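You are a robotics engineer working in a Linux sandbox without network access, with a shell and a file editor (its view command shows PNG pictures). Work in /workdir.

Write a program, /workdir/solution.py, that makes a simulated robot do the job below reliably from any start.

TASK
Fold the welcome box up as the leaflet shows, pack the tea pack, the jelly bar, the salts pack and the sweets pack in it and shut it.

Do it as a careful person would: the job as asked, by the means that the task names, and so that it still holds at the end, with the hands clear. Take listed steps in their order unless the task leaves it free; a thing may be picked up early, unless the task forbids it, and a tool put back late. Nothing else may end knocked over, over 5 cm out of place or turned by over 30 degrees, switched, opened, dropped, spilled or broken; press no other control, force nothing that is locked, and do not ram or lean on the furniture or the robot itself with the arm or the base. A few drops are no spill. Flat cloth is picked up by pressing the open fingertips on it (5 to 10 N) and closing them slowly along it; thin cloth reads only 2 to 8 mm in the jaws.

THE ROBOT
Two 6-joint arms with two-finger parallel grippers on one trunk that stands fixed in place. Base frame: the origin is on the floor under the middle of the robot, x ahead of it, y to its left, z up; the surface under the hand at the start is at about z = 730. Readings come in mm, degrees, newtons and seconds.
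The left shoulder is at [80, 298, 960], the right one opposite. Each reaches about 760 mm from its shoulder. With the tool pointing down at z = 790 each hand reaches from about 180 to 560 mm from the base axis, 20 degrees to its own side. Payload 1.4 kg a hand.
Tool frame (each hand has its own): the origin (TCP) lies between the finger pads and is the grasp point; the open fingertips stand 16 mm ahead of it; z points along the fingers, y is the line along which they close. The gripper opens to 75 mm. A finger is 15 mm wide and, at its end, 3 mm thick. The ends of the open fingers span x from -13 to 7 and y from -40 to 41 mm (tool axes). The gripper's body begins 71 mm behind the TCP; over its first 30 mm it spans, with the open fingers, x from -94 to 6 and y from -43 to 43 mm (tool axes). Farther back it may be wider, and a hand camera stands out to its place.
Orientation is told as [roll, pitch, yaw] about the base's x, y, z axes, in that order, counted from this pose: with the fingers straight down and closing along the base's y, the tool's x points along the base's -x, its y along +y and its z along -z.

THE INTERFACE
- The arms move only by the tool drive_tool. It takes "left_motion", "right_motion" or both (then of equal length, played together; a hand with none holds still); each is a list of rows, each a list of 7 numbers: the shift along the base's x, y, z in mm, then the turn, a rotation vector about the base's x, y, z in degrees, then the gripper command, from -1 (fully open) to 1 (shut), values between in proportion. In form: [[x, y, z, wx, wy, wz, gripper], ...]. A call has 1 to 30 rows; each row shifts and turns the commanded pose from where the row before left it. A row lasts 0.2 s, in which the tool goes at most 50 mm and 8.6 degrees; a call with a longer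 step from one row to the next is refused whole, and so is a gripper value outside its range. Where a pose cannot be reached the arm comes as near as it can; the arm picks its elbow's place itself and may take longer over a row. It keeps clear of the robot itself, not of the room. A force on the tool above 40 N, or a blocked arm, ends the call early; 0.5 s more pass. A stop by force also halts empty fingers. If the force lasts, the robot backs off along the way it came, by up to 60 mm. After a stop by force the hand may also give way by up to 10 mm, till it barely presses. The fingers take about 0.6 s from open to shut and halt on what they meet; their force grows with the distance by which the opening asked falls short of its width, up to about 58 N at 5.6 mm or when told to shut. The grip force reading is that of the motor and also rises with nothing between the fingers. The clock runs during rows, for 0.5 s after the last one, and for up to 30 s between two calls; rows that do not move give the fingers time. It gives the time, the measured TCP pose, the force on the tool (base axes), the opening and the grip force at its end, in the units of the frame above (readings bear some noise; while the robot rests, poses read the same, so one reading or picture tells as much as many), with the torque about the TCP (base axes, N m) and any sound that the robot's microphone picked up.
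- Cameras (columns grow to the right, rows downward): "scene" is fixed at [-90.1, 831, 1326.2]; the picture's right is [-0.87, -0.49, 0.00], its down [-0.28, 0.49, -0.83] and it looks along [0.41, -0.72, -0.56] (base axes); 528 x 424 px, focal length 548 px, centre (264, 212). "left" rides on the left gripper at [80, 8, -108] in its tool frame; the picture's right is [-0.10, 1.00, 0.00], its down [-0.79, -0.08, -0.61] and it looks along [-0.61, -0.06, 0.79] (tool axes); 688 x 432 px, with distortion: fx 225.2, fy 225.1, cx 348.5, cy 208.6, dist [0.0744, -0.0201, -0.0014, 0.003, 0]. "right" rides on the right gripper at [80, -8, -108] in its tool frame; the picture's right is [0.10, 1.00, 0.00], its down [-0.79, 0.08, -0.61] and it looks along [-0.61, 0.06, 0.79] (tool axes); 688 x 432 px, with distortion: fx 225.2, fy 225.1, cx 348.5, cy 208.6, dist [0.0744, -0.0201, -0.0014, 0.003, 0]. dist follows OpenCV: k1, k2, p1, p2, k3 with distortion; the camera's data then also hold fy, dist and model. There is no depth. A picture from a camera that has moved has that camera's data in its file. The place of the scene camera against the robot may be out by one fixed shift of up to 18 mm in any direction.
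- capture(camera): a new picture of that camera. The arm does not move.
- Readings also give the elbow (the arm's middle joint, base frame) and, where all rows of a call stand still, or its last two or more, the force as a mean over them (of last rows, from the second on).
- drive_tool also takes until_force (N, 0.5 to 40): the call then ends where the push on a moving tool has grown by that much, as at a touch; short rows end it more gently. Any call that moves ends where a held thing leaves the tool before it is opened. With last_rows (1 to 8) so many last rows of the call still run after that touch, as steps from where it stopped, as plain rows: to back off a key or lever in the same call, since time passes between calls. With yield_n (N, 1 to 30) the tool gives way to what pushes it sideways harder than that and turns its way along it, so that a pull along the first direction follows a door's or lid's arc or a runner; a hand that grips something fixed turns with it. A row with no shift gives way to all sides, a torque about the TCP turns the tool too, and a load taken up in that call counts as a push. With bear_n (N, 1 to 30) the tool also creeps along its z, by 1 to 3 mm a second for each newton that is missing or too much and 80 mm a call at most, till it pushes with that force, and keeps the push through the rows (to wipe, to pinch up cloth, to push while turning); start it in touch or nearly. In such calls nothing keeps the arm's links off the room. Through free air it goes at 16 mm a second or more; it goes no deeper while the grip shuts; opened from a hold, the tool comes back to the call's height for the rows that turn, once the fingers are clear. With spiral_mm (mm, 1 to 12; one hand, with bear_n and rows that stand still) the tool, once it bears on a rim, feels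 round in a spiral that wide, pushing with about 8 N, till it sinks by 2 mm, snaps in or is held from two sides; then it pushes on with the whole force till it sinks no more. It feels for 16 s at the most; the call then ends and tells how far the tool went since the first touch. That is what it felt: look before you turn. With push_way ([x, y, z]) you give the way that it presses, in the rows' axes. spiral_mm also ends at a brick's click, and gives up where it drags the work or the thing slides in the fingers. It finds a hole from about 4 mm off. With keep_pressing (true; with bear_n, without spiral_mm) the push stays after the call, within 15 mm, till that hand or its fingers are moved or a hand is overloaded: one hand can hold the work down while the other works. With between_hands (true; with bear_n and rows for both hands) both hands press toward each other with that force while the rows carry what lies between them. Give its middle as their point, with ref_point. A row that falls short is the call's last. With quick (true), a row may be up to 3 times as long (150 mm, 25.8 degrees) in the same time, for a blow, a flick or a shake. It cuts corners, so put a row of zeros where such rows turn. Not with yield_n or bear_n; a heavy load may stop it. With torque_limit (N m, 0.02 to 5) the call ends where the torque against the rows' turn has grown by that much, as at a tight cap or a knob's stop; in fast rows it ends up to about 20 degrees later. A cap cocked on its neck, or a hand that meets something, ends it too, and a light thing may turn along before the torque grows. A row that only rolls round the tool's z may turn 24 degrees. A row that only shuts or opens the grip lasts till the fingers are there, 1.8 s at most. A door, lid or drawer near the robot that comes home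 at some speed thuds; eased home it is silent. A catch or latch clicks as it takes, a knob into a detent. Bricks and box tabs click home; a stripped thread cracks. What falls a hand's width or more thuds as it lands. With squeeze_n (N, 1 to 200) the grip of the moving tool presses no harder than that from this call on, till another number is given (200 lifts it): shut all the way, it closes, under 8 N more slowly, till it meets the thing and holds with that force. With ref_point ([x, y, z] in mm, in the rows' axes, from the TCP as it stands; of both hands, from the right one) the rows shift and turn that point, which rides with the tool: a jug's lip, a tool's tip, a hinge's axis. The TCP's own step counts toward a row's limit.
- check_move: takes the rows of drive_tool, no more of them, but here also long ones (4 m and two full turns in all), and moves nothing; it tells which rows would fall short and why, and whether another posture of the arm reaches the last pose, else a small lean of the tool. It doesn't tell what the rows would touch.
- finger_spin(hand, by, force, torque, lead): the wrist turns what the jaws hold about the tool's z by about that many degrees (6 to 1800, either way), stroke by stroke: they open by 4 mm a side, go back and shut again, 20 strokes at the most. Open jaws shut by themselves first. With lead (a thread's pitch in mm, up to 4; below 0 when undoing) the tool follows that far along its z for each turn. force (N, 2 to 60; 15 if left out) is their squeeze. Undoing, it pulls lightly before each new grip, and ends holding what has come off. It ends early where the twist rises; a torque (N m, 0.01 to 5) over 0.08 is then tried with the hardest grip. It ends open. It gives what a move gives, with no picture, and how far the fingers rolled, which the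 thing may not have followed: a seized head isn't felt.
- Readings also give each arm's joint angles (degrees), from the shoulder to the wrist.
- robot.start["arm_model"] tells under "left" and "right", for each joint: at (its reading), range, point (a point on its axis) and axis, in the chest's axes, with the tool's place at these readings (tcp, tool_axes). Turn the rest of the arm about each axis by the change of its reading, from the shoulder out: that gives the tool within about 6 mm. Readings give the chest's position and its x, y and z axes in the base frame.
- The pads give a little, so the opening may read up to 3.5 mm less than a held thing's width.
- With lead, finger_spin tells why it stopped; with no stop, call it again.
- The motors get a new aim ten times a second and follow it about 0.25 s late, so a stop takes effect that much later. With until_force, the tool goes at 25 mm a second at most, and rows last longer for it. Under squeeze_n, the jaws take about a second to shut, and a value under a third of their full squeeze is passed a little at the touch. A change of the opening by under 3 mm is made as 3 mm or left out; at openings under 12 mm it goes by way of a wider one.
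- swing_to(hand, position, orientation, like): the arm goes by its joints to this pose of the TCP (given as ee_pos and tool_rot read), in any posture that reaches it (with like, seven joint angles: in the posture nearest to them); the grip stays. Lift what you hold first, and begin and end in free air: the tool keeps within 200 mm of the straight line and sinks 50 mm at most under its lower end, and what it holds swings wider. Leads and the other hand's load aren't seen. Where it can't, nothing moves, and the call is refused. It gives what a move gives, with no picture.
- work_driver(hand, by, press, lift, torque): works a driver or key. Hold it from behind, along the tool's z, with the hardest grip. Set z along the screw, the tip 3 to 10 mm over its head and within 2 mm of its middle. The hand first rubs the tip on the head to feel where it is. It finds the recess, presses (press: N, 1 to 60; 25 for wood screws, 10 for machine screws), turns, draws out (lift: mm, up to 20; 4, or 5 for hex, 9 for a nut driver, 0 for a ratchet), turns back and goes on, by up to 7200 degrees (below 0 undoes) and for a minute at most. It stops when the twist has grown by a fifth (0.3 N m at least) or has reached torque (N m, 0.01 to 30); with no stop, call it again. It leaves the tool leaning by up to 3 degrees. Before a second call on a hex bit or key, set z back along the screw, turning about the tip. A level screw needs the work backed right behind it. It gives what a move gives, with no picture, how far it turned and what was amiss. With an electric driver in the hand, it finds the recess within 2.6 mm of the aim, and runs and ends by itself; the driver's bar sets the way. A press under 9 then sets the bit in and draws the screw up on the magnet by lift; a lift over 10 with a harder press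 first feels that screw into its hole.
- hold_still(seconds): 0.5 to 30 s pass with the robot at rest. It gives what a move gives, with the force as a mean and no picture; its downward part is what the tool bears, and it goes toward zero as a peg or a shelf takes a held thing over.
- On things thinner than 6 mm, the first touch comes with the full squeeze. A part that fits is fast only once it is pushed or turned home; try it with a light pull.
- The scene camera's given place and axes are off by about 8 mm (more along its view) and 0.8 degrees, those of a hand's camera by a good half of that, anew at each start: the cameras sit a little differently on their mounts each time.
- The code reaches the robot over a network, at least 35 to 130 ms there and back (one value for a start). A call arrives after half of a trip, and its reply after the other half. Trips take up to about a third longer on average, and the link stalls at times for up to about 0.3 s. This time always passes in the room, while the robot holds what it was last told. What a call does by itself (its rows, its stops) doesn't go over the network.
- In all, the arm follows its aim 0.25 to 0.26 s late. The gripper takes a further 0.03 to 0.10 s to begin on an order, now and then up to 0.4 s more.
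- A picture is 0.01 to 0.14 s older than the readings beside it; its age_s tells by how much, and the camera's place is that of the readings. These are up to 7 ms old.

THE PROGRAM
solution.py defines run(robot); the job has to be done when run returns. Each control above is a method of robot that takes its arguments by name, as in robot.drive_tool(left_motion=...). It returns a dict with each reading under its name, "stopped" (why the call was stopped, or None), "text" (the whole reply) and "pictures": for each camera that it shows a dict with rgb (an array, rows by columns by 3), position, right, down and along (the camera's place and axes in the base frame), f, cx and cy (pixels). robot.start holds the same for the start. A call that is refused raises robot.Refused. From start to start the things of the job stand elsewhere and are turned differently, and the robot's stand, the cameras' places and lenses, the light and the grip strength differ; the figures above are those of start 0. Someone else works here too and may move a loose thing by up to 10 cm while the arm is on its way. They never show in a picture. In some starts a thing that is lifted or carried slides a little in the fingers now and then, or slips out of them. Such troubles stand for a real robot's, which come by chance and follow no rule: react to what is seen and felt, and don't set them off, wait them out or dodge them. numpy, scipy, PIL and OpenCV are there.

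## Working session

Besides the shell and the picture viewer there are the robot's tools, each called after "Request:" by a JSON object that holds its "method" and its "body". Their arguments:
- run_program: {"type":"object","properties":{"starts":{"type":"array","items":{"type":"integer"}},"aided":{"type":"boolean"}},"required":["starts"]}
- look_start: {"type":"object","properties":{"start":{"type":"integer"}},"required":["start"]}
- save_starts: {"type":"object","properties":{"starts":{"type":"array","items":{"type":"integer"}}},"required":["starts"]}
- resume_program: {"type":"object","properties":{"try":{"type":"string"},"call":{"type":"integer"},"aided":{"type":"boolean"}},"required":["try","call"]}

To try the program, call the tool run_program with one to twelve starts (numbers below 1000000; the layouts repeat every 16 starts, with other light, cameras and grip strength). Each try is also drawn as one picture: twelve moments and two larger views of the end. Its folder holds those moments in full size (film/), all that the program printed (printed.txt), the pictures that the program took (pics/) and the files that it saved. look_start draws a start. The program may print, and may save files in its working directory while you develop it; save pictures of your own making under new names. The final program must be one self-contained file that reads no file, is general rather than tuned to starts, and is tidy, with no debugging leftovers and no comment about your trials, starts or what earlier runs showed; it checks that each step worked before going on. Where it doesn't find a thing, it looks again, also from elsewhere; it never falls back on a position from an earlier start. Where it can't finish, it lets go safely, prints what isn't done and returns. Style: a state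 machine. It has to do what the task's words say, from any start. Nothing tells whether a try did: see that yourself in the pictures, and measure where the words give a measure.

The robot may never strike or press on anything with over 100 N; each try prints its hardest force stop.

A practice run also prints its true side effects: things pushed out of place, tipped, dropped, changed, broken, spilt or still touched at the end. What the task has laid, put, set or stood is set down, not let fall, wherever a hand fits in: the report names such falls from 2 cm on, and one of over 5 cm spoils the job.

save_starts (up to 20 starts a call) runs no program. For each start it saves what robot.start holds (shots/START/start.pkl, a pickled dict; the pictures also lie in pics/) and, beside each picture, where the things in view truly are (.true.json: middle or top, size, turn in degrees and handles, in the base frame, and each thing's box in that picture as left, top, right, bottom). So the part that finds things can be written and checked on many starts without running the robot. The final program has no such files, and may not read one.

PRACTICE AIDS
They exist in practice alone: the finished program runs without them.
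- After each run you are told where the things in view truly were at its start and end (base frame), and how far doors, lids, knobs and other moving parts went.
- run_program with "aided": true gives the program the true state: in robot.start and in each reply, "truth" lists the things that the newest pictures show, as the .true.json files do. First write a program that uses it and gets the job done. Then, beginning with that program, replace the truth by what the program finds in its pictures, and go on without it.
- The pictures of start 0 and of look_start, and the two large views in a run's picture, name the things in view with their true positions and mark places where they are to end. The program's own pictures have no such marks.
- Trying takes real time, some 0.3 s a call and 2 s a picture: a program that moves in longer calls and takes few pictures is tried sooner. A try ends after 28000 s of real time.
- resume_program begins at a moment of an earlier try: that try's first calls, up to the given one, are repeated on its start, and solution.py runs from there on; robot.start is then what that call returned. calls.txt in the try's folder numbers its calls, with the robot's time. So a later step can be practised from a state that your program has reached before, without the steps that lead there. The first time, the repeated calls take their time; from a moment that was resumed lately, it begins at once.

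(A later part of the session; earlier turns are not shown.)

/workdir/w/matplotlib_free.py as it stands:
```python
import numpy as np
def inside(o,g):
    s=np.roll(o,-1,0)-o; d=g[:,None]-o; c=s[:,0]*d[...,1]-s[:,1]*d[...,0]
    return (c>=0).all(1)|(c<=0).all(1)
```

```bash
cd /workdir; cat src/c_vision.py
```

```text
# ----------------------------------------------------------------------------- pictures

GREY, BROWN = vec(1.04, 1, 0.915), vec(1.13, 1, 0.75)


class Picture:
    """A picture with its lens and the place where its camera is believed to be."""

    def __init__(self, data, balance=None):
        self.raw = data["rgb"].astype(np.float32)
        self.rgb = self.raw * (first_balance(self.raw) if balance is None else balance).astype(np.float32)
        self.height, self.breadth = self.rgb.shape[:2]
        self.focus = vec(data["f"], data.get("fy", data["f"]))
        self.centre = vec(data["cx"], data["cy"])
        self.lens = np.array(data.get("dist", [0.0] * 5), float)
        axes = Rotation.from_matrix(np.array([data["right"], data["down"], data["along"]]).T).as_matrix()
        self.given = np.array(data["position"], float), axes
        self.eye, self.axes = self.given
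        self.card = cardness(self.rgb)

    def project(self, points):
        local = (points - self.eye) @ self.axes
        depth = np.maximum(local[..., 2], 1e-3)
        x, y = local[..., 0] / depth, local[..., 1] / depth
        k1, k2, p1, p2, k3 = self.lens
        r2 = np.minimum(x * x + y * y, 4.0)
        gain = 1 + r2 * (k1 + r2 * (k2 + r2 * k3))
        bent = x * gain + 2 * p1 * x * y + p2 * (r2 + 2 * x * x), y * gain + p1 * (r2 + 2 * y * y) + 2 * p2 * x * y
        return np.stack(bent, axis=-1) * self.focus + self.centre

    def rays(self, pixels):
        matrix = np.array([[self.focus[0], 0, self.centre[0]], [0, self.focus[1], self.centre[1]], [0, 0, 1]])
        flat = cv2.undistortPoints(np.asarray(pixels, np.float64).reshape(-1, 1, 2), matrix, self.lens)[:, 0]
        return np.c_[flat, np.ones(len(flat))] @ self.axes.T

    def shows(self, points, margin=4):
        pixels = self.project(points)
        inside = (pixels > margin) & (pixels < vec(self.breadth, self.height) - margin)
        return inside.all(axis=-1) & (((points - self.eye) @ self.axes)[..., 2] > 20)

    def slopes(self, points):
        """Pixels per mm of a shift of each point along x, y and z."""
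        return np.stack([self.project(points + 0.5 * d) - self.project(points - 0.5 * d) for d in (X, Y, Z)], axis=-1)


def sample(image, pixels):
    return ndimage.map_coordinates(image, [pixels[..., 1], pixels[..., 0]], order=1, mode="nearest")


def ramp(value, low, high):
    return np.clip((value - low) / (high - low), 0, 1)


def first_balance(rgb):
    """Channel gains that take out the colour cast, judged by the dim, nearly grey pixels."""
    top, bottom = rgb.max(axis=-1), rgb.min(axis=-1)
    grey = rgb[(top > 40) & (top < 110) & (bottom > 0.68 * top)]
    gains = GREY / grey.mean(axis=0) if len(grey) > 500 else np.ones(3)
    return gains / gains[1]


def cardness(rgb):
    """From 0 to 1: how much each pixel looks like brown card, in light or shade."""
    red, green, blue = np.moveaxis(cv2.GaussianBlur(rgb, (0, 0), 0.8), -1, 0)
    warm = (red - blue) / (red + 25)
    hue = (green - blue) / np.maximum(red - blue, 1)
    return ramp(warm, 0.14, 0.22) * ramp(warm, 0.66, 0.56) * ramp(hue, 0.3, 0.42) * ramp(hue, 1.0, 0.88)


# ----------------------------------------------------------------------------- what is believed

OFFSET, SAG, PLAY, MOUNT = slice(0, 6), slice(6, 12), slice(12, 18), slice(18, 24)
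ARM_PART = {LEFT: slice(0, 24), RIGHT: slice(24, 48)}
PLACE, ANGLES = slice(48, 52), slice(52, 52 + len(CREASES))
PLAY_SPREAD = 0.4


class Belief:
    """Kalman filter over the errors of both arms and their cameras, the carton's place and its folds."""

    def __init__(self, arms, table):
        self.arms = arms
        arm = [2.5] * 5 + [4.0] + [0.01, 0.2, 0.3, 0.6, 0.6, 0.3] + [PLAY_SPREAD] * 6 + [4.0] * 3 + [0.5] * 3
        self.cov = np.diag(np.r_[arm, arm, 30, 30, 2, 10, [0.1] * len(CREASES)] ** 2)
        self.state = np.zeros(len(self.cov))
        self.state[PLACE][2] = table + CARD / 2
        self.seen_at = {side: arms[side].joints for side in SIDES}

    # -- the carton

    @property
    def place(self):
        return self.state[PLACE]

    @property
    def frames(self):
        return fold(self.place, self.state[ANGLES])

    def angle(self, name):
        return self.state[ANGLES][CREASES.index(name)]

    def spread(self, name):
        index = ANGLES.start + CREASES.index(name)
        return np.sqrt(self.cov[index, index])

    def reset(self, index, value, spread):
        self.state[index] = value
        self.cov[index, :] = self.cov[:, index] = 0
        self.cov[index, index] = spread ** 2

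    def expect(self, name, angle, spread):
        self.reset(ANGLES.start + CREASES.index(name), angle, spread)

    def expect_place(self, x, y, yaw, shift, twist):
        for index, value, spread in ((0, x, shift), (1, y, shift), (3, yaw, twist)):
            self.reset(PLACE.start + index, value, spread)

    def loosen(self, shift, twist):
        for index, spread in ((0, shift), (1, shift), (3, twist)):
            self.cov[PLACE.start + index, PLACE.start + index] += spread ** 2

    # -- the arms

    def joint_error(self, side, joints):
        part = self.state[ARM_PART[side]]
        kept = np.exp(-np.abs(joints - self.seen_at[side]) / 8)
        return part[OFFSET] + part[SAG] * self.arms[side].sag_levers(joints) + part[PLAY] * kept

    def true_pose(self, side):
        arm = self.arms[side]
        return arm.chain(arm.joints + self.joint_error(side, arm.joints))[:2]

    def forget_play(self, side):
        """The play of a joint is a new one after it has moved."""
        joints = self.arms[side].joints
        kept = np.ones(len(self.state))
        kept[ARM_PART[side]][PLAY] = np.exp(-np.abs(joints - self.seen_at[side]) / 8) * 0.9
        self.state *= kept
        self.cov = self.cov * np.outer(kept, kept) + np.diag((1 - kept ** 2) * PLAY_SPREAD ** 2)
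        self.seen_at[side] = joints

    def aim(self, side, picture):
        """Put the picture's camera where it truly is."""
        arm, mount = self.arms[side], self.state[ARM_PART[side]][MOUNT]
        (tcp, frame), (true_tcp, true_frame) = arm.chain(arm.joints)[:2], self.true_pose(side)
        picture.eye = true_tcp + true_frame @ (frame.T @ (picture.given[0] - tcp) + mount[:3])
        picture.axes = true_frame @ turn(mount[3:]) @ frame.T @ picture.given[1]

    def camera_jacobian(self, side, picture, points, pulls, riding=False):
        """Change of pulls . point with the state, as the camera sees it; riding points move with the tool."""
        arm, jac = self.arms[side], np.zeros((len(points), len(self.state)))
        _, frame, axes, pivots = arm.chain(arm.joints + self.joint_error(side, arm.joints))
        part = jac[:, ARM_PART[side]]
        if not riding:
            swing = -np.radians(np.einsum("nji,ni->nj", np.cross(axes, points[:, None] - pivots), pulls))
            part[:, OFFSET] = part[:, PLAY] = swing
            part[:, SAG] = swing * arm.sag_levers(arm.joints)
        part[:, MOUNT] = -np.c_[pulls @ frame, np.radians(np.cross(points - picture.eye, pulls) @ frame)]
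        return jac

    def carton_jacobian(self, frames, panels, points, pulls):
        jac = np.zeros((len(points), len(self.state)))
        jac[:, PLACE] = np.c_[pulls, np.radians(np.cross(points - self.place[:3], pulls)[:, 2])]
        for index, name in enumerate(CREASES):
            axis, pivot = crease_line(frames, name)
            jac[:, ANGLES.start + index] = np.radians(np.cross(points - pivot, pulls) @ axis) * MOVED_BY[panels, index]
        return jac

    def correct(self, prior, jac, misses, weights):
        """One Gauss-Newton step; returns the covariance that goes with it."""
        cov = np.linalg.inv(np.linalg.inv(self.cov) + (jac.T * weights) @ jac)
        self.state = prior + cov @ (jac.T * weights) @ (misses + jac @ (self.state - prior))
        return (cov + cov.T) / 2

    # -- measuring

    def visible_edges(self, picture, frames):
        """The edge samples that show against something other than card."""
        axes = np.array([frame[0] for frame in frames.values()])[EDGE_PANEL]
        origins = np.array([frame[1] for frame in frames.values()])[EDGE_PANEL]
        points = np.einsum("nij,nj->ni", axes, EDGE_POINT) + origins
        normals = np.einsum("nij,nj->ni", axes, EDGE_NORMAL)
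        along = np.cross(axes[:, :, 2], normals)
        outward = np.cross(along, points - picture.eye)
        outward *= (np.sign(np.sum(outward * normals, axis=1)) / np.linalg.norm(outward, axis=1))[:, None]
        points = points + axes[:, :, 2] * (np.sign(np.sum(outward * axes[:, :, 2], axis=1)) * CARD / 2)[:, None]
        beside = np.minimum(*(first_hit(frames, picture.eye, points + d * outward, EDGE_PANEL) for d in (0.3, 2.5)))
        free = np.where(EDGE_SLOT, beside > 0.98, np.isinf(beside)) & picture.shows(points)
        return EDGE_PANEL[free], points[free], along[free], outward[free]

    def find_edges(self, picture, points, along, outward, reach):
        """Search across each edge for where the card ends."""
        pixels, slopes = picture.project(points), picture.slopes(points)
        tangent = np.einsum("nij,nj->ni", slopes, along)
        across = np.c_[-tangent[:, 1], tangent[:, 0]] / np.linalg.norm(tangent, axis=1)[:, None]
        pulls = np.einsum("ni,nij->nj", across, slopes)
        sense = np.sign(np.sum(pulls * outward, axis=1))[:, None]
        across, pulls = across * sense, pulls * sense
        reach = reach(pulls)[:, None]
        steps = np.arange(-np.ceil(reach.max()) - 3, np.ceil(reach.max()) + 3.01, 0.5)
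        spots = pixels[:, None] + across[:, None] * steps[:, None]
        red, card, steps = sample(picture.rgb[..., 0], spots), sample(picture.card, spots), steps[6:-6]
        drop = np.abs(red[:, 4:-8] - red[:, 8:-4]) * (card[:, :-12] > 0.5) * (card[:, 12:] < 0.5)
        drop *= np.abs(steps) <= reach
        best = np.argmax(drop * np.exp(-(steps / reach) ** 2), axis=1)
        peak = drop[np.arange(len(best)), best]
        near = np.maximum(drop - 0.6 * peak[:, None], 0) * (np.abs(steps - steps[best][:, None]) < 2.1)
        return (near @ steps) / (near.sum(axis=1) + 1e-9), peak > 10, pulls, reach[:, 0]

    def fit(self, side, picture):
        """Fit the carton's outline to the picture; returns how many edge points agree, and of how many."""
        self.forget_play(side)
        prior, cov, agree = self.state.copy(), self.cov, np.zeros(0, bool)
        for share in (2.5, 1.6, 0.9, 0.5, 0.25, 0.1, 0.0):
            self.aim(side, picture)
            frames = self.frames
            panels, points, along, outward = self.visible_edges(picture, frames)
            clear = ~self.behind_hands(picture, points)
            panels, points, along, outward = panels[clear], points[clear], along[clear], outward[clear]
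            if len(points) < 10:
                break

            def jacobian(pulls):
                return (self.camera_jacobian(side, picture, points, pulls)
                        + self.carton_jacobian(frames, panels, points, pulls))

            def reach(pulls):
                jac = jacobian(pulls)
                return np.clip(share * np.sqrt(np.sum(jac @ self.cov * jac, axis=1)), 2.5, 40)

            misses, found, pulls, reaches = self.find_edges(picture, points, along, outward, reach)
            jac, start = jacobian(pulls), self.state.copy()
            for _ in range(4):
                left = misses - jac @ (self.state - start)
                weights = found / (1 + (left / (reaches / 4)) ** 2) / 1.5 ** 2
                cov = self.correct(prior, jac, left, weights)
            agree = found & (np.abs(left) < 1.5)
        self.cov = cov
        self.aim(side, picture)
        return int(agree.sum()), len(agree)

    def behind_hands(self, picture, points):
        """Which points the fingers or the hands' bodies may hide."""
        hidden = np.zeros(len(points), bool)
        rays = points - picture.eye
        lengths = np.linalg.norm(rays, axis=1)
        for side in SIDES:
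            tcp, frame = self.true_pose(side)
            half = self.arms[side].width / 2
            balls = [(-3 - 0.45 * d, s * (half + 2 + 0.16 * d), 15 - d, 5 + 0.33 * d)
                     for s in SIDES for d in (0, 5, 11, 18, 27, 38, 52, 68)]
            balls += [(-35, y, -85, 48) for y in (-25, 25)] + [(-44, 0, z, 45) for z in (-130, -170, -210)]
            balls = np.array(balls + [(80, 0, -108, 35)] * int(np.linalg.norm(tcp - picture.eye) > 170))
            centres = tcp + balls[:, :3] @ frame.T - picture.eye
            depth = np.clip(rays @ centres.T / lengths[:, None], 0, lengths[:, None])
            gap = np.sum(centres ** 2, axis=1) - 2 * depth * (rays @ centres.T) / lengths[:, None] + depth ** 2
            hidden |= (gap < balls[:, 3] ** 2).any(axis=1)
        return hidden

    def fit_fingertips(self, side, picture):
        """Where the fingertips show against card, they tell how the camera sits on the hand."""
        tcp, frame = self.true_pose(side)
        for finger in SIDES:
            point = tcp + frame @ (SEEN_TIP + finger * (self.arms[side].width / 2 + 1.0) * Y)
            self.aim(side, picture)
            pixel, found = picture.project(point), find_fingertip(picture, picture.project(point))
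            if found is not None:
                jac = self.camera_jacobian(side, picture, np.array([point] * 2), picture.slopes(point), riding=True)
                if (found - pixel) @ np.linalg.solve(jac @ self.cov @ jac.T + np.eye(2), found - pixel) < 12:
                    self.cov = self.correct(self.state.copy(), jac, found - pixel, np.ones(2))


def find_fingertip(picture, pixel, size=24, zoom=4):
    """The top of the dark point that reaches into a window of card from below."""
    left, top = np.round(pixel).astype(int) - size
    window = np.s_[top:top + 2 * size, left:left + 2 * size]
    red = cv2.resize(picture.rgb[window][..., 0], None, fx=zoom, fy=zoom, interpolation=cv2.INTER_CUBIC)
    labels, _ = ndimage.label(red < (np.percentile(red, 3) + np.median(red)) / 2)
    bottom = labels[-1][labels[-1] > 0]
    if not len(bottom):
        return None
    rows, columns = np.nonzero(labels == np.bincount(bottom).argmax())
    found = (vec(columns[rows < rows.min() + 1.5 * zoom].mean(), rows.min()) + 0.5) / zoom - 0.5 + (left, top)
    around = found + 6 * np.array([(-1.2, 0.6), (-1, 0), (-0.7, -0.7), (0, -1), (0.7, -0.7), (1, 0), (1.2, 0.6)])
    return found if rows.min() > 2 * zoom and sample(picture.card, around).min() > 0.5 else None
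```

```bash
cd /workdir; cat w/aid.py w/lib.py w/o.sh; sed -n 1,36p w/steps2.py; sed -n 60,123p w/steps2.py
```

```text
"""dev wrapper: logging, truth, checkpoints"""
import sys; sys.path.insert(0,'/workdir/w')
from lib import *
import builtins,re,traceback
def short(n):
    w=n.replace('welcome box ','').split(); return ''.join(x[0] for x in w).upper() if len(w)>1 or w[0]!='lid' else 'LID'
class Spy:
    def __init__(s,robot):
        s.r=robot; s.start=robot.start; s.Refused=robot.Refused; s.n=0; s.T={}; s.now=[]; s.t=0; s.note(robot.start)
    def note(s,r):
        s.t=r.get('time_s',s.t)
        if r.get('truth'):
            s.now=r['truth']
            for t in r['truth']: s.T[t['name']]=t
    def __getattr__(s,k):
        f=getattr(s.r,k)
        def g(**kw):
            r=f(**kw); s.n+=1; s.note(r); s.last=r; return r
        return g
    def ang(s):
        b=s.T.get('welcome box')
        if not b: return ''
        return f"B{fm(np.array(b['centre'])-(0,0,731))}{b['yaw']+90:.0f}"+(f"/{b['tilt']}" if b['tilt'] else '')+' '+' '.join(f"{short(t['name'])}={t['now']:.0f}" for t in s.now if 'now' in t and abs(t['now'])>0.5)
def cname(n):
    return {'front':'FW','back':'BW','lid':'LID','tuck':'TF'}[n] if isinstance(n,str) else 'LR'[n[1]<0]+{'front ear':'FE','back ear':'BE','wing':'LW','outer':'OW','top':'WT','inner':'IW'}[n[0]]
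_drive,_look,_picture=Hands.drive,Hands.look,Hands.picture
VERB=[1]; STRICT=[1]
def fm(v): return '('+' '.join(f'{round(x)}' for x in v)+')'
_regain=Hands.regain
def regain(s,side):
    r=s.reply
    if 'regained' not in r: print(' !! ',r['stopped'] or '',' '.join(l[l.find('row'):][:110] for l in r['text'].split('\n') if 'out of reach' in l),'off',[round(np.linalg.norm(a.told[0]-a.pose[0])) for a in s.arms.values()])
    if STRICT[0]:
        print('  at stop',[(fm(s.local(h,s.here(h,s.goal[h].anchor).point)),fm(s.arms[h].force)) for h in SIDES],s.robot.ang())
        s.note(s.robot.hold_still(seconds=1)); print('  after',[fm(s.arms[h].force) for h in SIDES]); raise Trouble('stop')
    _regain(s,side); s.reply['regained']=1
Hands.regain=regain
def drive(s,rows,opt):
    ok=_drive(s,rows,opt); r=s.reply
    snd=[l[:150] for l in r['text'].split('\n') if l.strip() and not l.startswith(('left','right','chest','time')) or re.search('sound|heard|click|thud|microph',l)]+[k for k in r if not re.match('left|right|chest|time|stopped|text|truth|pictures|regained',k)]
    if s.let_slip: print(' ! slip',s.let_slip[:18])
    if VERB[0] or not ok or snd:
        print(s.robot.n,' | '.join(f"{NAME[h][0]}{fm(s.local(h,s.here(h,s.goal[h].anchor).point))} e{fm(s.miss(h))} F{fm(s.arms[h].force)}"+(f" w{s.arms[h].width:.1f}" if 0.5<s.arms[h].width<74 else '') for h in rows),*[f'[{NAME[h][0]}F{fm(s.arms[h].force)}]' for h in SIDES if h not in rows and np.abs(s.arms[h].force).max()>4],s.robot.ang(),*snd)
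    return ok
def picture(s,side):
    p=_picture(s,side); n=s.robot.n
    pickle.dump(dict(side=side,state=dump(s),truth=s.robot.now,data={k:v for k,v in s.robot.last['pictures'][NAME[side]].items()}),open(f'p{n:03d}.pkl','wb'))
    return p
def look(s,side):
    p0=s.here(side).point; p=_look(s,side); b=s.belief
    cv2.imwrite(f'o{s.robot.n:03d}.jpg',overlay(b,p,f'{s.robot.n} {NAME[side]}')[...,::-1])
    if VERB[0]: print(s.robot.n,' look',NAME[side][0],f'{p.agree}/{p.total}','d',fm(s.here(side).point-p0),'P',fm(b.place),' '.join(f'{cname(n)}~{b.angle(n):.0f}' for n in CREASES if abs(b.angle(n))>1.5),'|',s.robot.ang())
    return p
Hands.drive,Hands.look,Hands.picture=drive,look,picture
def dump(s):
    return pickle.dumps({k:v for k,v in s.__dict__.items() if k!='robot'})
def undump(cls,robot,blob):
    s=cls.__new__(cls); s.__dict__.update(pickle.loads(blob)); s.robot=robot; return s
def mark(s,name):
    pickle.dump(dict(state=dump(s),n=s.robot.n,t=s.robot.t,T=s.robot.T),open(f'mark_{name}.pkl','wb')); print('MARK',name,'call',s.robot.n,'t',s.robot.t)
def resume(cls,robot,run,name):
    m=pickle.load(open(glob.glob(f'/workdir/runs/{run}*/mark_{name}.pkl')[0],'rb')); robot.n=m['n']; robot.T={**m['T'],**robot.T}
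    print('resumed',run,name,m['t'],robot.t); return undump(cls,robot,m['state'])
def truth_angles(s,spread=1):
    k={cname(n):n for n in CREASES}
    for t in s.robot.now:
        if 'now' in t: s.belief.expect(k[short(t['name'])],t['now'],spread)
def truth_place(s,shift=6,twist=2):
    b=s.robot.T['welcome box']; s.belief.expect_place(*b['centre'][:2],b['yaw']+90,shift,twist)
def main(f):
    def run(robot):
        o=open('out.txt','w',buffering=1); p=builtins.print
        builtins.print=lambda *a,**k: p(*a,**{**k,'file':o})
        try: f(Spy(robot),int(re.findall(r'start(\d+)',os.getcwd())[-1]))
        except Trouble as e: print('Trouble',e,[f'{f.name}:{f.lineno}' for f in traceback.extract_tb(e.__traceback__)][1:-3])
        except Exception: print(traceback.format_exc())
        builtins.print=p
    return run
def calib(H):
    v=VERB[0]; VERB[0]=0; truth_place(H,10,3)
    for P,R in(((0,130,150),attitude(0,0)),((0,100,70),attitude(-90,0,0,15)),((0,95,50),attitude(0,25,0,20))):
        H.move({s:H.at(s,P,R,75) for s in SIDES})
        for s in SIDES: H.look(s)
    VERB[0]=v
def T(H,*names):
    d={short(t['name']):t['now'] for t in H.robot.now if 'now' in t}; return [d.get(n) for n in names]

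def hold(H,o,p,R,F=22,f=(0,0)):
    H.move({o:[H.at(o,(*p,15),R,0),H.at(o,(*p,0),R,0)]}); H.move({o:H.at(o,(*p,1.6),R,0,push=(*f,-F))},speed=100)
    print('  off',round(np.linalg.norm(H.arms[o].told[0]-H.arms[o].pose[0])))
def unhold(H,o,z=40):
    g=H.goal[o]; H.move({o:[g.shifted(),g.shifted((0,0,z))]},speed=100)
def tlook(H,s): truth_angles(H); H.look(s)
def both(f): return {s:f(s) for s in SIDES}
def resume_pic(robot,run,n):
    m=pickle.load(open(glob.glob(f'/workdir/runs/{run}*/p{n:03d}.pkl')[0],'rb')); robot.n=n
    robot.T={**{t['name']:t for t in m['truth']},**robot.T}; return undump(Hands,robot,m['state'])
import glob,os,sys,pickle,time
import numpy as np
np.set_printoptions(precision=1,suppress=True,linewidth=170)
def load(g,d='/workdir/src'):
    for f in sorted(glob.glob(d+'/[a-z]_*.py')): exec(compile(open(f).read(),f,'exec'),g)
load(globals())
def overlay(b,pic,name=None,zoom=1,allp=False):
    im=cv2.resize(np.clip(pic.rgb,0,255).astype(np.uint8),None,fx=zoom,fy=zoom,interpolation=cv2.INTER_CUBIC)
    pa,pts,al,ou=b.visible_edges(pic,b.frames); hid=b.behind_hands(pic,pts)
    for p,h in zip(pic.project(pts),hid): cv2.circle(im,tuple(np.round((p+.5)*zoom-.5).astype(int)),0 if zoom==1 else 1,(255,0,0) if h else (0,255,255),-1)
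    if name: cv2.putText(im,name,(4,14),0,0.5,(255,255,0))
    return im
def sheet(ims,cols,f='/workdir/w/t.png',sc=1):
    ims=[cv2.resize(i,None,fx=sc,fy=sc,interpolation=cv2.INTER_AREA) for i in ims]
    ims=ims+[0*ims[0]]*(-len(ims)%cols)
    cv2.imwrite(f,np.vstack([np.hstack(ims[i:i+cols]) for i in range(0,len(ims),cols)])[...,::-1])
#!/bin/bash
# o.sh run [filter]
for f in /workdir/runs/$1*/out.txt; do echo "== $f"; sed -E 's/ [LR][A-Z][A-Z]=-?[12]\b//g; s/ \[[lr]F\([^]]*\]//' $f | grep -vE "${2:-^resumed}"; done; date +%H:%M
from aid import *
from steps import pos,holder,press,edge_h,BACK,wait,relocate,shift_pack,drag
MID=vec(-1,0,14.5)
def hull(w):
    P=[(x,s*(w/2+t),z) for s in(1,-1) for x,t,z in((6.5,3,14.5),(-8.5,3,14.5),(6.5,22,-60),(-55,22,-60))]
    P+=[(x,y,z) for x in(6,-94) for y in(-43,43) for z in(-71,-101)]
    P+=[(80+x,y,-108+z) for x in(-15,15) for y in(-26,26) for z in(-15,15)]
    P+=[(-44+45*cosd(a),45*sind(a),z) for a in range(0,360,45) for z in(-150,-210)]
    return np.array(P)
def low(g):
    z=(g.tcp+hull(g.width)@g.frame.T)[:,2]-730; return [round(z[a:b].min()) for a,b in((0,8),(8,16),(16,24),(24,40))]
def feas(H,s,goals):
    poses,w=H.plan(s,goals); arm=H.arms[s]; rows=[]
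    for a,b in zip([(*arm.told,0)]+poses,poses): rows.append([*(b[0]-a[0]),*turn_vector(b[1]@a[1].T),-1])
    try: t=H.robot.check_move(**{NAME[s]+'_motion':np.array(rows).tolist()})['text']
    except H.robot.Refused as e: t=str(e)
    return f'w{w:.0f} '+t[:420].replace('\n',' ')
def park(H,s,w=60): H.move({s:H.at(s,(-10,215,130),attitude(0,10,0,10),w)})
def catch(H,s,name,p,C,w=60):
    p=vec(*p,0)
    def G(an,inw,z,y,pt,lam,C=0,D=0,w=w,al=0):
        return H.at(s,p+X*(al+(15 if an is BACK else 0))-Y*inw+z*Z,attitude(y,pt,0,lam),w,1,push=-C*Y-D*Z,anchor=an)
    H.move({s:G(BACK,-10,30,-10,-6,5)}); tlook(H,s)
    H.move({s:[G(BACK,-10,0,-10,-6,5),G(BACK,-10,0,-10,-6,5,0,2),G(BACK,-2,0,-10,-6,5,0,2),G(BACK,0,0,-10,-6,5,C,2),G(BACK,0,3,-10,-6,5,C),G(BACK,0,8,-10,10,5,C),G(BACK,0,10,-10,25,5,C)]},speed=60); h=edge_h(H,name)
    H.move({s:[G(BACK,0,10,4,25,5,C),G(TIP,0,0,4,25,8,C,1.5)]},speed=60); print('catch',name,f'{h:.1f} {edge_h(H,name):.1f}')
    return G
def on_ear(H,s,end,a,e,beta,c,u,v,w=0,back=0,f=0,finger=0):
    r=vec(end*cosd(a),0,sind(a)); n=vec(-end*sind(a),0,cosd(a)); eh=Y*cosd(e)+n*sind(e)
    z=-(cosd(beta)*eh+sind(beta)*r); x=c*(sind(beta)*eh-cosd(beta)*r)
    return H.at(s,vec(56*end,90.5,.8)+u*r+v*eh-back*z,np.array([x,np.cross(z,x),z]).T,w,finger,push=-f*Z,anchor=MID)
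def carry(H,to,n):
    """yields k/n while moving the believed place to (x,y,yaw)"""
    p0=H.belief.place.copy()
    for k in range(1,n+1):
        if to is not None: H.belief.place[:]=p0+(vec(to[0],to[1],p0[2],to[2])-p0)*k/n
        yield k/n
def lift(H,s,end,to,top=86,e=33,u=28,v=17):
    o=-s; name=cname(('back ear' if end>0 else 'front ear',s)); b0=0 if end>0 else 25
    G=catch(H,s,name,(76 if end>0 else -89,140.5),5)
    H.move({s:[G(TIP,3,0,0,15,30,3,1.5),G(TIP,15,0,0,5+b0/3,90-e,2,1.5),G(TIP,27,1,0,b0,90-e,1,1)]},speed=70)
    def A(a,w=0,back=0,f=0,finger=0,t=0):
        g=on_ear(H,s,end,a,e,np.interp(a,[0,40],[b0,35]),end,u,v,w,back,f,finger)
        g.push=g.push+H.at(s,Z,np.eye(3),0,push=t*vec(-end*sind(a),0,cosd(a))).push; return g
    H.move({s:[A(0,w,finger=end) for w in(45,30,15,4)]},speed=25,rest=1)
    H.move({s:[A(a,4,t=.5+a/16) for a in(10,20,30,40)]},speed=60)
    H.move({s:[A(40,0,t=3),A(40,0)]},speed=60)
    g=H.goal[o]; H.move({o:[g.shifted(),g.shifted((0,0,70))]},speed=120); park(H,o)
    H.move({s:[A(40+(top-40)*k,f=1.5*k) for k in carry(H,to,3)]},speed=70,spin=30); wait(H,3); print('peak',H.robot.ang())
    H.move({s:[A(a) for a in np.linspace(top,top*.55,3)]},spin=30)
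    H.move({s:[A(top*.55,30),A(top*.55,30,50)]}); relocate(H,s); print('rest',H.robot.ang())
def over(H,s,end,a0,a1,to,to2,beta=44,u=31,v=23,hold=4):
    A=lambda a,w=0,back=0,f=0,e=-3: on_ear(H,s,end,a,e,beta,1,u,v,w,back,f)
    print(feas(H,s,[A(a0,60,70,e=8),A(a0,60,e=8)]))
    H.move({s:A(a0,60,70,e=8)}); tlook(H,s)
    H.move({s:A(a0,60,e=8)},speed=80); H.move({s:[A(a0,w,e=8) for w in(40,20,0)]},rest=1)
    H.move({s:[A(a0+(100-a0)*k,f=k) for k in carry(H,to,3)]},speed=80,spin=30)
    print(feas(H,s,[A(a,f=3) for a in range(110,161,10)]))
    H.move({s:[A(a,f=np.interp(a,[90,150],[1,3])) for a in np.linspace(100,a1,5)[1:]]},speed=80,spin=30)
    wait(H,hold); print('peak',H.robot.ang())
    H.move({s:[A(a) for a in np.linspace(a1,100,4)]},spin=35)
    H.move({s:[A(100+(a1*.56-100)*k) for k in carry(H,to2,2)]},speed=80,spin=30)
    H.move({s:[A(a1*.56,40),A(a1*.56,40,70)]}); relocate(H,s); print('rest',H.robot.ang())
def fork(H,s,end,b1,e=33,u=30,v=17):
    o=-s; name=cname(('back ear' if end>0 else 'front ear',s)); b0=0 if end>0 else 25
    G=catch(H,s,name,(78 if end>0 else -91,140.5),5)
    H.move({s:[G(TIP,3,0,0,15,30,3,1.5),G(TIP,15,0,0,5+b0/3,90-e,2,1.5),G(TIP,27,1,0,b0,90-e,1,1)]},speed=70)
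    def A(a,w=0,finger=0,t=0):
        g=on_ear(H,s,end,a,e,np.interp(a,[0,42],[b0,b1]),end,u,v,w,0,0,finger)
        g.push=H.at(s,Z,np.eye(3),0,push=t*vec(-end*sind(a),0,cosd(a))).push; return g
    H.move({s:[A(0,w,finger=end) for w in(45,30,15,4)]},speed=25,rest=1)
    H.move({s:[A(a,4,t=.5+a/13) for a in(10,20,30,42)]},speed=60,rest=2)
    H.move({s:[A(42,0,t=3.5),A(42,0)]},speed=60)
    g=H.goal[o]; H.move({o:[g.shifted(),g.shifted((0,0,70))]},speed=120); park(H,o)
def roll_over(H,s,end,a0,e0,a1,to,to2,beta=44,u=30,v=17,hold=4):
    A=lambda a,w=0,back=0,f=0,e=-3: on_ear(H,s,end,a,e,beta,1,u,v,w,back,f)
    for k in carry(H,to,3): H.move({s:A(a0+(100-a0)*k,f=1.5*k,e=np.interp(k,[0,.7],[e0,-4]))},speed=80,spin=30)
    print(feas(H,s,[A(a,f=3) for a in range(110,161,10)]))
    for aa in np.array_split(np.linspace(100,a1,5)[1:],2): H.move({s:[A(a,f=np.interp(a,[90,150],[1,3])) for a in aa]},speed=80,spin=30)
    wait(H,hold); print('peak',H.robot.ang())
    H.move({s:[A(a) for a in np.linspace(a1,100,4)]},spin=35)
    H.move({s:[A(100+(a1*.54-100)*k) for k in carry(H,to2,2)]},speed=80,spin=30)
    H.move({s:[A(a1*.54,30),A(a1*.54,30,60)]}); relocate(H,s); print('rest',H.robot.ang())
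def back_wall(H,s):
    fork(H,s,1,44); roll_over(H,s,1,42,33,152,(395,0,18),(385,0,15))
def front_wall(H,s):
    e,u,v,top=33,30,17,86
    fork(H,s,-1,37); A=lambda a,w=0,back=0,f=0: on_ear(H,s,-1,a,e,37,-1,u,v,w,back,f)
    H.move({s:[A(42+(top-42)*k,f=1.5*k) for k in carry(H,(385,0,0),3)]},speed=70,spin=30); wait(H,3); print('peak',H.robot.ang())
    H.move({s:[A(top+(48-top)*k) for k in carry(H,(405,0,0),3)]},spin=30)
    H.move({s:[A(48,30),A(48,30,50)]}); relocate(H,s); print('rest',H.robot.ang()); mark(H,'f1')
    A=lambda w,back=0: on_ear(H,s,-1,58,12,44,1,30,17,w,back)
    print(feas(H,s,[A(50,70),A(50)]))
    H.move({s:A(50,70)}); tlook(H,s)
    H.move({s:A(50)},speed=80); H.move({s:[A(w) for w in(30,15,0)]},rest=1)
    roll_over(H,s,-1,58,12,152,(370,0,-12),(380,0,0))
def release(H,o):
    g=H.goal[o]; H.move({o:[g.shifted(),g.shifted((0,0,90))]},speed=120); park(H,o)
def hold_in(H,o,p=(-15,28),F=15,f=(0,0)):
    R=attitude(-90,25,0,8); H.move({o:H.at(o,(*p,110),R,0)}); tlook(H,o)
    H.move({o:[H.at(o,(*p,15),R,0),H.at(o,(*p,0),R,0),H.at(o,(*p,1.6),R,0,push=(*f,-F))]},speed=110)
```

```bash
cd /workdir; sed -n 265,267p w/steps2.py; sed -n 286,313p w/steps2.py; sed -n 210,212p w/steps2.py; sed -n 432,448p w/steps2.py; sed -n 464,511p w/steps2.py; cat w/dry.py; cat w/t13.py
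```

```text
def hold_in(H,o,p=(-15,28),F=15,f=(0,0),out=8):
    R=attitude(-90,25,0,out); H.move({o:H.at(o,(*p,110),R,0)}); tlook(H,o)
    H.move({o:[H.at(o,(*p,25),R,0)]},speed=130); H.move({o:[H.at(o,(*p,0),R,0),H.at(o,(*p,1.6),R,0,push=(*f,-F))]},speed=80)
def ear(H,s,end,top=146,u=27,rad=38,hold=2):
    a=H.belief.angle('back' if end>0 else 'front'); name=cname(('back ear' if end>0 else 'front ear',s))
    r=vec(end*cosd(a),0,sind(a)); n=vec(-end*sind(a),0,cosd(a))
    def A(e,f=0,up=0,rad=rad):
        eh=Y*cosd(e)+n*sind(e); t=n*cosd(e)-Y*sind(e); p=vec(56*end,90.5,.8)+u*r+rad*eh+up*Z
        if end>0: return H.at(s,p-(3+4*abs(cosd(e)))*t,attitude(0,np.interp(e,[0,90],[28,34]),0,np.interp(e,[20,140],[46,18])),0,push=f*t,anchor=MID)
        return H.at(s,p-4*t,attitude(-90,np.interp(e,[45,100],[45,40]),np.interp(e,[0,140],[-10,14])),0,push=f*t,anchor=BACK)
    F=lambda e: .3+e/75
    H.move({s:A(-15,0,45,95)}); H.move({s:[A(-20,0,8,70),A(-25,0,4)]},speed=80)
    for ee in np.array_split(np.linspace(0,top,9),2): H.move({s:[A(e,F(e)) for e in ee]},speed=70)
    x=press(H,s,n*cosd(top)-Y*sind(top),1.5,2); wait(H,hold); pk=T(H,name,'FW','BW')
    H.move({s:[A(e) for e in np.linspace(top,top*.45,4)]+[A(top*.45,0,10,55).shifted(s*35*turn(H.belief.place[3]*Z)[:,1]+25*Z)]},speed=100); print('ear',name,'extra',round(x),'peak',pk,'rest',H.robot.ang())
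def drag(H,x,y,yaw,F=4,spot=(-10,125),R=attitude(0,25,0,8)):
    b=H.belief
    H.move({s:[H.at(s,(*spot,90),R,0),H.at(s,(*spot,25),R,0)] for s in SIDES}); H.move({s:[H.at(s,(*spot,0),R,0),H.at(s,(*spot,1),R,0,push=-F*Z)] for s in SIDES},speed=80)
    e0={s:H.miss(s) for s in SIDES}
    p0=b.place.copy(); d=vec(x,y,p0[2],yaw)-p0; paths={s:[] for s in SIDES}; st={s:H.goal[s].point for s in SIDES}
    for k in (.33,.66,1):
        b.place[:]=p0+k*d
        for s in SIDES:
            g=H.at(s,(*spot,1),R,0,push=-F*Z); u=g.point-st[s]; g.push=g.push+.45*F*u/max(np.linalg.norm(u),5); paths[s].append(g)
    H.move(paths,speed=80,rest=1); print('drag miss',[fm(H.miss(s)-e0[s]) for s in SIDES],H.robot.ang())
    g={s:H.goal[s] for s in SIDES}; H.move({s:g[s].shifted(-1.5*(H.miss(s)-e0[s])*(1,1,0),push=g[s].push) for s in SIDES},speed=80,rest=1); H.goal.update(g)
    print('drag miss',[fm(H.miss(s)-e0[s]) for s in SIDES],H.robot.ang())
    e=np.mean([H.miss(s)-e0[s] for s in SIDES],axis=0); b.place[:2]+=e[:2]; b.loosen(6,3)
    H.move({s:[H.at(s,(*spot,1),R,0),H.at(s,(spot[0],spot[1]+30,110),R,60)] for s in SIDES})
    relocate(H,*SIDES)
def side_park(H,s,z=90): H.move({s:H.at(s,(-10,215,z),attitude(0,10,0,10),70)})
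def chain_pt(a,t,i,r,off=1.0):
    d=lambda t: vec(cosd(t),sind(t))
    return vec(93,.8)+57*d(a)+5*d(a+t)+r*d(a+t+i)+off*d(a+t+i-90)
def push_front(H,s,y=60,F=15,x=-2,to=54.5):
    R=attitude(-90,22,0,0); A=lambda x,z,w,f=0: H.at(s,(x,y,z),R,w,1,push=(.2*f,0,-f))
    H.move({s:A(x-6,110,75)}); tlook(H,s)
    H.move({s:A(x-6,22,75)},speed=110); H.move({s:[A(x,0,75),A(x,1.6,75,F)]},speed=80)
    for _ in range(2):
        x=pos(H,s)[0]; w=H.arms[s].width
        if x-w>-to-2: break
        H.move({s:A(x,1.6,x+to,F)},speed=20,rest=2)
    H.move({-s:H.goal[-s]},rest=2,squeeze_n=200); H.move({-s:clamp_goal(H,-s,0,1.6,16)})
    H.move({s:[A(x,1.6,x+to),A(x-4,8,70),A(x-4,110,70)]},speed=120); print('pushed',H.robot.ang())
def raise_side(H,s,x=-15,r=48,top=85):
    G=catch(H,s,cname(('inner',s)),(x,209),4.5,w=70)
    H.move({s:[G(TIP,0,3,0,25,28,3.5),G(TIP,6,5,0,25,54,2)]},speed=70); H.move({s:[G(TIP,45,6,0,25,54,1)]},speed=70)
    def A(a,f=0,out=0):
        t=vec(0,-sind(a),cosd(a)); return H.at(s,vec(x,93+r*cosd(a)+out,r*sind(a))-1.5*t,attitude(0,25,0,np.interp(a,[25,90],[54,30])),70,1,push=f*t)
    H.move({s:[A(a,.5+a/50) for a in np.linspace(15,top,5)]},speed=70,rest=2)
    H.move({s:[A(55),A(35),A(30,0,60)]},speed=110); tlook(H,s); print('rest',H.robot.ang())
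def clamp_goal(H,o,w,z,f=0,y=90.5): return H.at(o,(-3,y,z),attitude(0,30),w,push=(.2*f,0,-f))
def clamp_down(H,o,first=True):
    if first: H.move({o:clamp_goal(H,o,50,95,y=95)})
    tlook(H,o)
    H.move({o:[clamp_goal(H,o,34,70,y=95),clamp_goal(H,o,34,18,y=95),clamp_goal(H,o,16,14,y=92)]},speed=80); H.settle(o,1); H.move({o:[clamp_goal(H,o,16,2,y=91),clamp_goal(H,o,16,1.6,12,y=91)]},speed=80)
def pull_back(H,s,top=96):
    a0=H.belief.angle('back')
    def A(a,up=0): return H.at(s,vec(56+219*cosd(a),35,219*sind(a)+up),attitude(0,np.interp(a,[50,95],[34,18])),0,anchor=vec(6.5,0,-8))
    H.move({s:[H.at(s,(0,130,250),attitude(0,20),0),A(80,45),A(a0-6,50),A(a0-6)]})
    H.move({s:[A(a) for a in np.linspace(a0,top,4)]},speed=130,rest=1); press(H,s,-X,2,1)
    H.move({-s:clamp_goal(H,-s,16,1.6,5)}); H.move({-s:clamp_goal(H,-s,0,1.6,4)},rest=6,squeeze_n=4); H.move({-s:clamp_goal(H,-s,0,1.6,12)})
    H.move({s:[A(84),A(84,50),H.at(s,(-10,120,250),attitude(0,20),75)]}); print('pulled',H.robot.ang())
def roll_side(H,s,x=-15,a0=36,r=28):
    def A(p,lean,w,f=(0,0),pitch=25,x=x): return H.at(s,vec(x,*p),attitude(0,pitch,0,lean),w,-1,push=(0,*f))
    def K(a,t,i,lean,w=None,f=0,y=94.5,inw=0,r=r):
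        p=chain_pt(a,t,i,r)
        if w is None: w=(y-p[0])/cosd(lean)
        return A(p,lean,w,f*vec(cosd(a+t+i+90),sind(a+t+i+90))-(inw,0))
    H.move({s:[A((207,85),55,70,pitch=15,x=0),A((200,44),58,0,pitch=15,x=0)]})
    H.move({s:[A(chain_pt(a0,0,0,32,14),58,0,pitch=20,x=0)]},speed=100)
    H.move({s:[K(a0+15,0,0,52,0,.3),K(68,2,2,40,0,.6),K(74,2,2,34,40,.6)]},speed=70)
    H.move({s:[K(88,5,4,32,40,1.2),K(91,14,10,30,40,3),K(91,30,12,26,42,3.2)]},speed=70)
    for k in ((90,48,11,24,None,3,101,.3),(90,66,11,26,None,3.2,98,.6),(90,82,12,26,None,3.4,96,.8),(90,95,14,24,None,3.8,95,.8),(90,90,35,16,None,3.5,94.5,.5),(90,88,55,7,None,2.8),(90,88,72,0,None,2),(90,88,84,0,None,1)):
        H.move({s:K(*k)},speed=50)
    G=lambda w,z=28,f=0: H.at(s,vec(x,90.5,z),attitude(0,25,0,0),w,push=(.2*f,0,-f))
    H.move({s:G(0)},rest=5,squeeze_n=12); print('pinched',H.robot.ang()); mark(H,'p')
    for z,f in ((26,14),(18,18)): H.move({s:G(0,z,f)},speed=60,rest=1)
    H.move({s:G(24,15,5)},rest=2); wait(H,3); print(H.robot.ang()); H.move({s:G(24,100)},speed=100,squeeze_n=200); tlook(H,s); print('rest',H.robot.ang())
def roll_side(H,s,x=-15,a0=36,r=28,sq=(15,24,32)):
    def A(p,lean,w,f=(0,0),pitch=25,x=x): return H.at(s,vec(x,*p),attitude(0,pitch,0,lean),w,-1,push=(0,*f))
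    def K(a,t,i,lean,w=None,f=0,y=94.5,inw=0,r=r):
        p=chain_pt(a,t,i,r)
        if w is None: w=(y-p[0])/cosd(lean)
        return A(p,lean,w,f*vec(cosd(a+t+i+90),sind(a+t+i+90))-(inw,0))
    H.move({s:[A((207,85),55,70,pitch=15,x=0),A((200,44),58,0,pitch=15,x=0)]})
    H.move({s:[A(chain_pt(a0,0,0,32,14),58,0,pitch=20,x=0)]},speed=100)
    H.move({s:[K(a0+15,0,0,52,0,.3),K(68,2,2,40,0,.6),K(74,2,2,34,40,.6)]},speed=70)
    H.move({s:[K(88,5,4,32,40,1.2),K(91,14,10,30,40,3),K(91,30,12,26,42,3.2)]},speed=70)
    for k in ((90,48,11,24,None,3,101,.3),(90,66,11,26,None,3.2,98,.6),(90,80,16,26,None,3.2,96,.8),(90,80,38,20,None,2.6,94.5,.5),(90,80,60,10,None,2),(90,80,80,2,None,1.5),(90,78,96,0,None,1)):
        H.move({s:K(*k)},speed=50)
    G=lambda w,z=28,f=0: H.at(s,vec(x,90,z),attitude(0,25,0,0),w,push=(.1*f,0,-f))
    H.move({s:G(0)},rest=5,squeeze_n=sq[0]); print('pinched',H.robot.ang()); mark(H,'p')
    for q in sq:
        H.move({s:G(0,28)},rest=1,squeeze_n=q)
        for z,f in ((28,.9*q),(12,1.1*q)): H.move({s:G(0,z,f)},speed=80,rest=1)
        if 'heard' in H.reply or T(H,cname(('top',s)))[0]>88: break
        z=pos(H,s)[2]; H.move({s:G(0,z)},speed=100); H.move({s:G(9,z)}); H.move({s:G(9,28)},speed=60)
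    H.move({s:G(0,10,4)},speed=100); H.move({s:G(40,12)},rest=1,squeeze_n=200); H.move({s:G(40,100)},speed=100); tlook(H,s); print('rest',H.robot.ang())
"""offline check of reach and clearance: replaces Hands.move"""
import sys; sys.path.insert(0,'/workdir/w')
import aid
from aid import *
from scipy.spatial import ConvexHull
from matplotlib_free import inside
def parts(w):
    P={}
    for s in(1,-1):
        P[f'tip{s}']=[(x,s*(w/2+t),z) for xs,T,z in(((6.5,-8.5),3,14.5),((6.5,-18),7,-.5)) for x in xs for t in(0,T)]
        P[f'fin{s}']=[(x,s*(w/2+t),z) for xs,T,z in(((6.5,-18),7,-.5),((6.5,-55),22,-60),((6.5,-55),22,-71)) for x in xs for t in(0,T)]
        P[f'web{s}']=[(x,s*(w/2+t),z) for x,z in((-38,-30),(-94,-66),(-94,-71),(-38,-71)) for t in(0,8)]
    P['stalk']=[(x+a,b,z+a) for x,z in((-14,-140),(75,-125)) for a in(-5,5) for b in(-6,6)]+[(-14,0,-130)]
    P['body']=[(x,y,z) for x in(6,-94) for y in(-43,43) for z in(-71,-101)]
    P['cam']=[(80+x,y,-108+z) for x in(-15,15) for y in(-24,24) for z in(-15,15)]
    P['wrist']=[(-44+32*cosd(a),32*sind(a),z) for a in range(0,360,45) for z in(-101,-210)]
    return {k:np.array(v,float) for k,v in P.items()}
GRID={}
for n,(_,_,_,o) in PANELS.items():
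    o=np.array(o,float); g=np.mgrid[o[:,0].min():o[:,0].max():4,o[:,1].min():o[:,1].max():4].reshape(2,-1).T
    e=np.vstack([np.linspace(a,b,int(np.linalg.norm(b-a)/2)+2) for a,b in zip(o,np.roll(o,-1,0))])
    g=np.vstack([g[inside(o,g)],e]); GRID[n]=np.c_[g,np.zeros(len(g))]
_eq={}
def eqs(w):
    w=round(w)
    if w not in _eq: _eq[w]={k:(ConvexHull(v).equations,v) for k,v in parts(w).items()}
    return _eq[w]
IGN=set(); TOL=[2]; QUIET=[0]; WORST=[]
def clash(H,tcp,fr,w):
    out={}; F=H.belief.frames
    for k,(E,v) in eqs(w).items():
        z=(tcp+v@fr.T)[:,2].min()-730
        if z<(-2 if k[:3]=="tip" else TOL[0]+4): out[k[:3]+'/table']=z
        for n,g in GRID.items():
            if n in IGN and k[:3] in('tip','fin','web'): continue
            if k[:3]=='tip' and abs(F[n][0][2,2])>.99 and (g[0]@F[n][0].T+F[n][1])[2]<736: continue
            p=(g@F[n][0].T+F[n][1]-tcp)@fr
            p=p[(np.abs(p-v.mean(0))<np.ptp(v,axis=0)/2+8).all(1)]
            if len(p):
                d=(p@E[:,:3].T+E[:,3]).max(1).min()
                if d<TOL[0]: kk=k[:3]+'/'+(cname(n) if n!='base' else 'base'); out[kk]=min(d,out.get(kk,99))
    return out
def axis(tcp,fr): return tcp+np.array([(-44,0,z) for z in(-85,-130,-170,-210)])@fr.T
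def segs(H,s,j,g):
    a=H.arms[s]; _,_,ax,pv=a.chain(j); j=j+np.cross(ax,g.point-pv)@g.push/STIFFNESS
    tcp,fr,ax,pv=a.chain(j); wc=pv[5]+ax[5]*((pv[4]-pv[5])@ax[5]); d=ax[4]*np.sign(ax[4]@(wc-pv[2])); L=lambda a,b: np.linspace(a,b,8)
    return dict(motor=L(wc,wc+60*d),axis=L(wc,tcp+fr@vec(-44,0,-86)),body=L(tcp+fr@vec(-94,0,-86),tcp+fr@vec(6,0,-86)),fore=L(pv[2],pv[3]),cam=L(tcp+fr@vec(0,0,-130),tcp+fr@vec(80,0,-108)))
def move(H,paths,**o):
    paths={s:p if isinstance(p,list) else [p] for s,p in paths.items()}; line=sys._getframe(1); msg=''
    for s,path in paths.items():
        a=H.goal[s]; arm=H.arms[s]; bad={}
        for i,b in enumerate(path):
            rv=turn_vector(b.frame@a.frame.T); n=int(max(np.linalg.norm(b.tcp-a.tcp)/10,np.linalg.norm(rv)/6,abs(b.width-a.width)/15))+1
            for k in np.arange(1,n+1)/n:
                tcp,fr=a.tcp+(b.tcp-a.tcp)*k,turn(rv*k)@a.frame
                arm.joints,m=arm.solve(tcp,fr,arm.joints)
                c=clash(H,tcp,fr,a.width+(b.width-a.width)*k)
                _,_,ax,pv=arm.chain(arm.joints); wc=pv[5]+ax[5]*((pv[4]-pv[5])@ax[5]); d=ax[4]*np.sign(ax[4]@(wc-pv[2])); mo=wc+np.outer([20,45,62],d); F=H.belief.frames
                for pn in('lid','tuck',('wing',1),('wing',-1)):
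                    dd=np.linalg.norm((GRID[pn]@F[pn][0].T+F[pn][1])[:,None]-mo,axis=2).min()-36
                    if dd<TOL[0]: c['motor/'+cname(pn)]=dd
                mg=np.minimum(arm.joints-arm.limits[:,0],arm.limits[:,1]-arm.joints)
                if m>1: c['REACH%d'%mg.argmin()]=-m
                elif mg.min()<5: c['margin%d'%mg.argmin()]=mg.min()
                cam=tcp+fr@vec(80,0,-108)
                if cam[2]<860 and cam[0]<192: c['cam/trunk']=cam[0]-192
                if len(paths)==1:
                    A,B=segs(H,s,arm.joints,b),segs(H,-s,H.arms[-s].joints,H.goal[-s])
                    for p in A:
                        for q in B:
                            d=np.linalg.norm(A[p][:,None]-B[q],axis=2).min()-(72 if 'motor' in(p,q) or 'fore' in(p,q) else 50 if 'cam' in(p,q) else 92)
                            if d<TOL[0]: c[f'ARM{p}/{q}']=d
                for kk,v in c.items():
                    if v<bad.get(kk,(1e9,))[0]: bad[kk]=(v,i+k)
            a=b
        H.goal[s]=a; arm.told_width=arm.width=a.width
        if bad: msg+=' '+NAME[s][0]+': '+' '.join(f'{k}={v:.0f}@{i:.1f}' for k,(v,i) in bad.items())
        WORST.extend((k,v) for k,(v,i) in bad.items())
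    if msg and not QUIET[0]: print(f'  {line.f_code.co_name}:{line.f_lineno}{msg}')
    return True
class Fake:
    n=0; now=[]; T={}
    def ang(s): return ''
    def hold_still(s,**k): return None
Hands.move=move; Hands.look=lambda s,side: None; Hands.settle=lambda *a,**k: None; Hands.note=lambda s,r: r; Hands.miss=lambda s,side: np.zeros(3)
aid.mark=mark=lambda *a: None; aid.truth_place=lambda *a: None
def world(x=360,y=0,yaw=0,**ang):
    m=pickle.load(open('/workdir/runs/035_start13/mark_e.pkl','rb')); H=undump(Hands,Fake(),m['state'])
    H.belief.state[:48]=0; H.belief.place[:]=x,y,730.8,yaw; H.belief.state[ANGLES]=0; angles(H,**ang)
    for s in SIDES:
        g=H.goal[s]=H.at(s,(-10,215,130),attitude(0,10,0,10),60); H.arms[s].joints=H.arms[s].solve(g.tcp,g.frame,H.arms[s].zero)[0]
    return H
def angles(H,**ang):
    k={cname(n):n for n in CREASES}
    for n,v in ang.items():
        for nn in([n] if n in k else ['L'+n,'R'+n]): H.belief.state[ANGLES][CREASES.index(k[nn])]=v
def ignore(*names):
    IGN.clear(); IGN.update(n for n in CREASES if cname(n) in names or cname(n)[1:] in names)
from dry import *; from steps2 import *
TOL[0]=8; H=world(376,-6,-7,FW=69,BW=58,FE=81,BE=82,OW=35); ignore('ROW','RIW','RWT','FE','BE','FW','LOW')
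side_park(H,RIGHT); clamp_down(H,LEFT); pull_back(H,RIGHT); print('90'); angles(H,BW=90); push_front(H,RIGHT); angles(H,FW=90);H.move({RIGHT:H.at(RIGHT,(-20,190,115),attitude(-90,10),70)});side_park(H,RIGHT); roll_side(H,RIGHT,a0=32)
```

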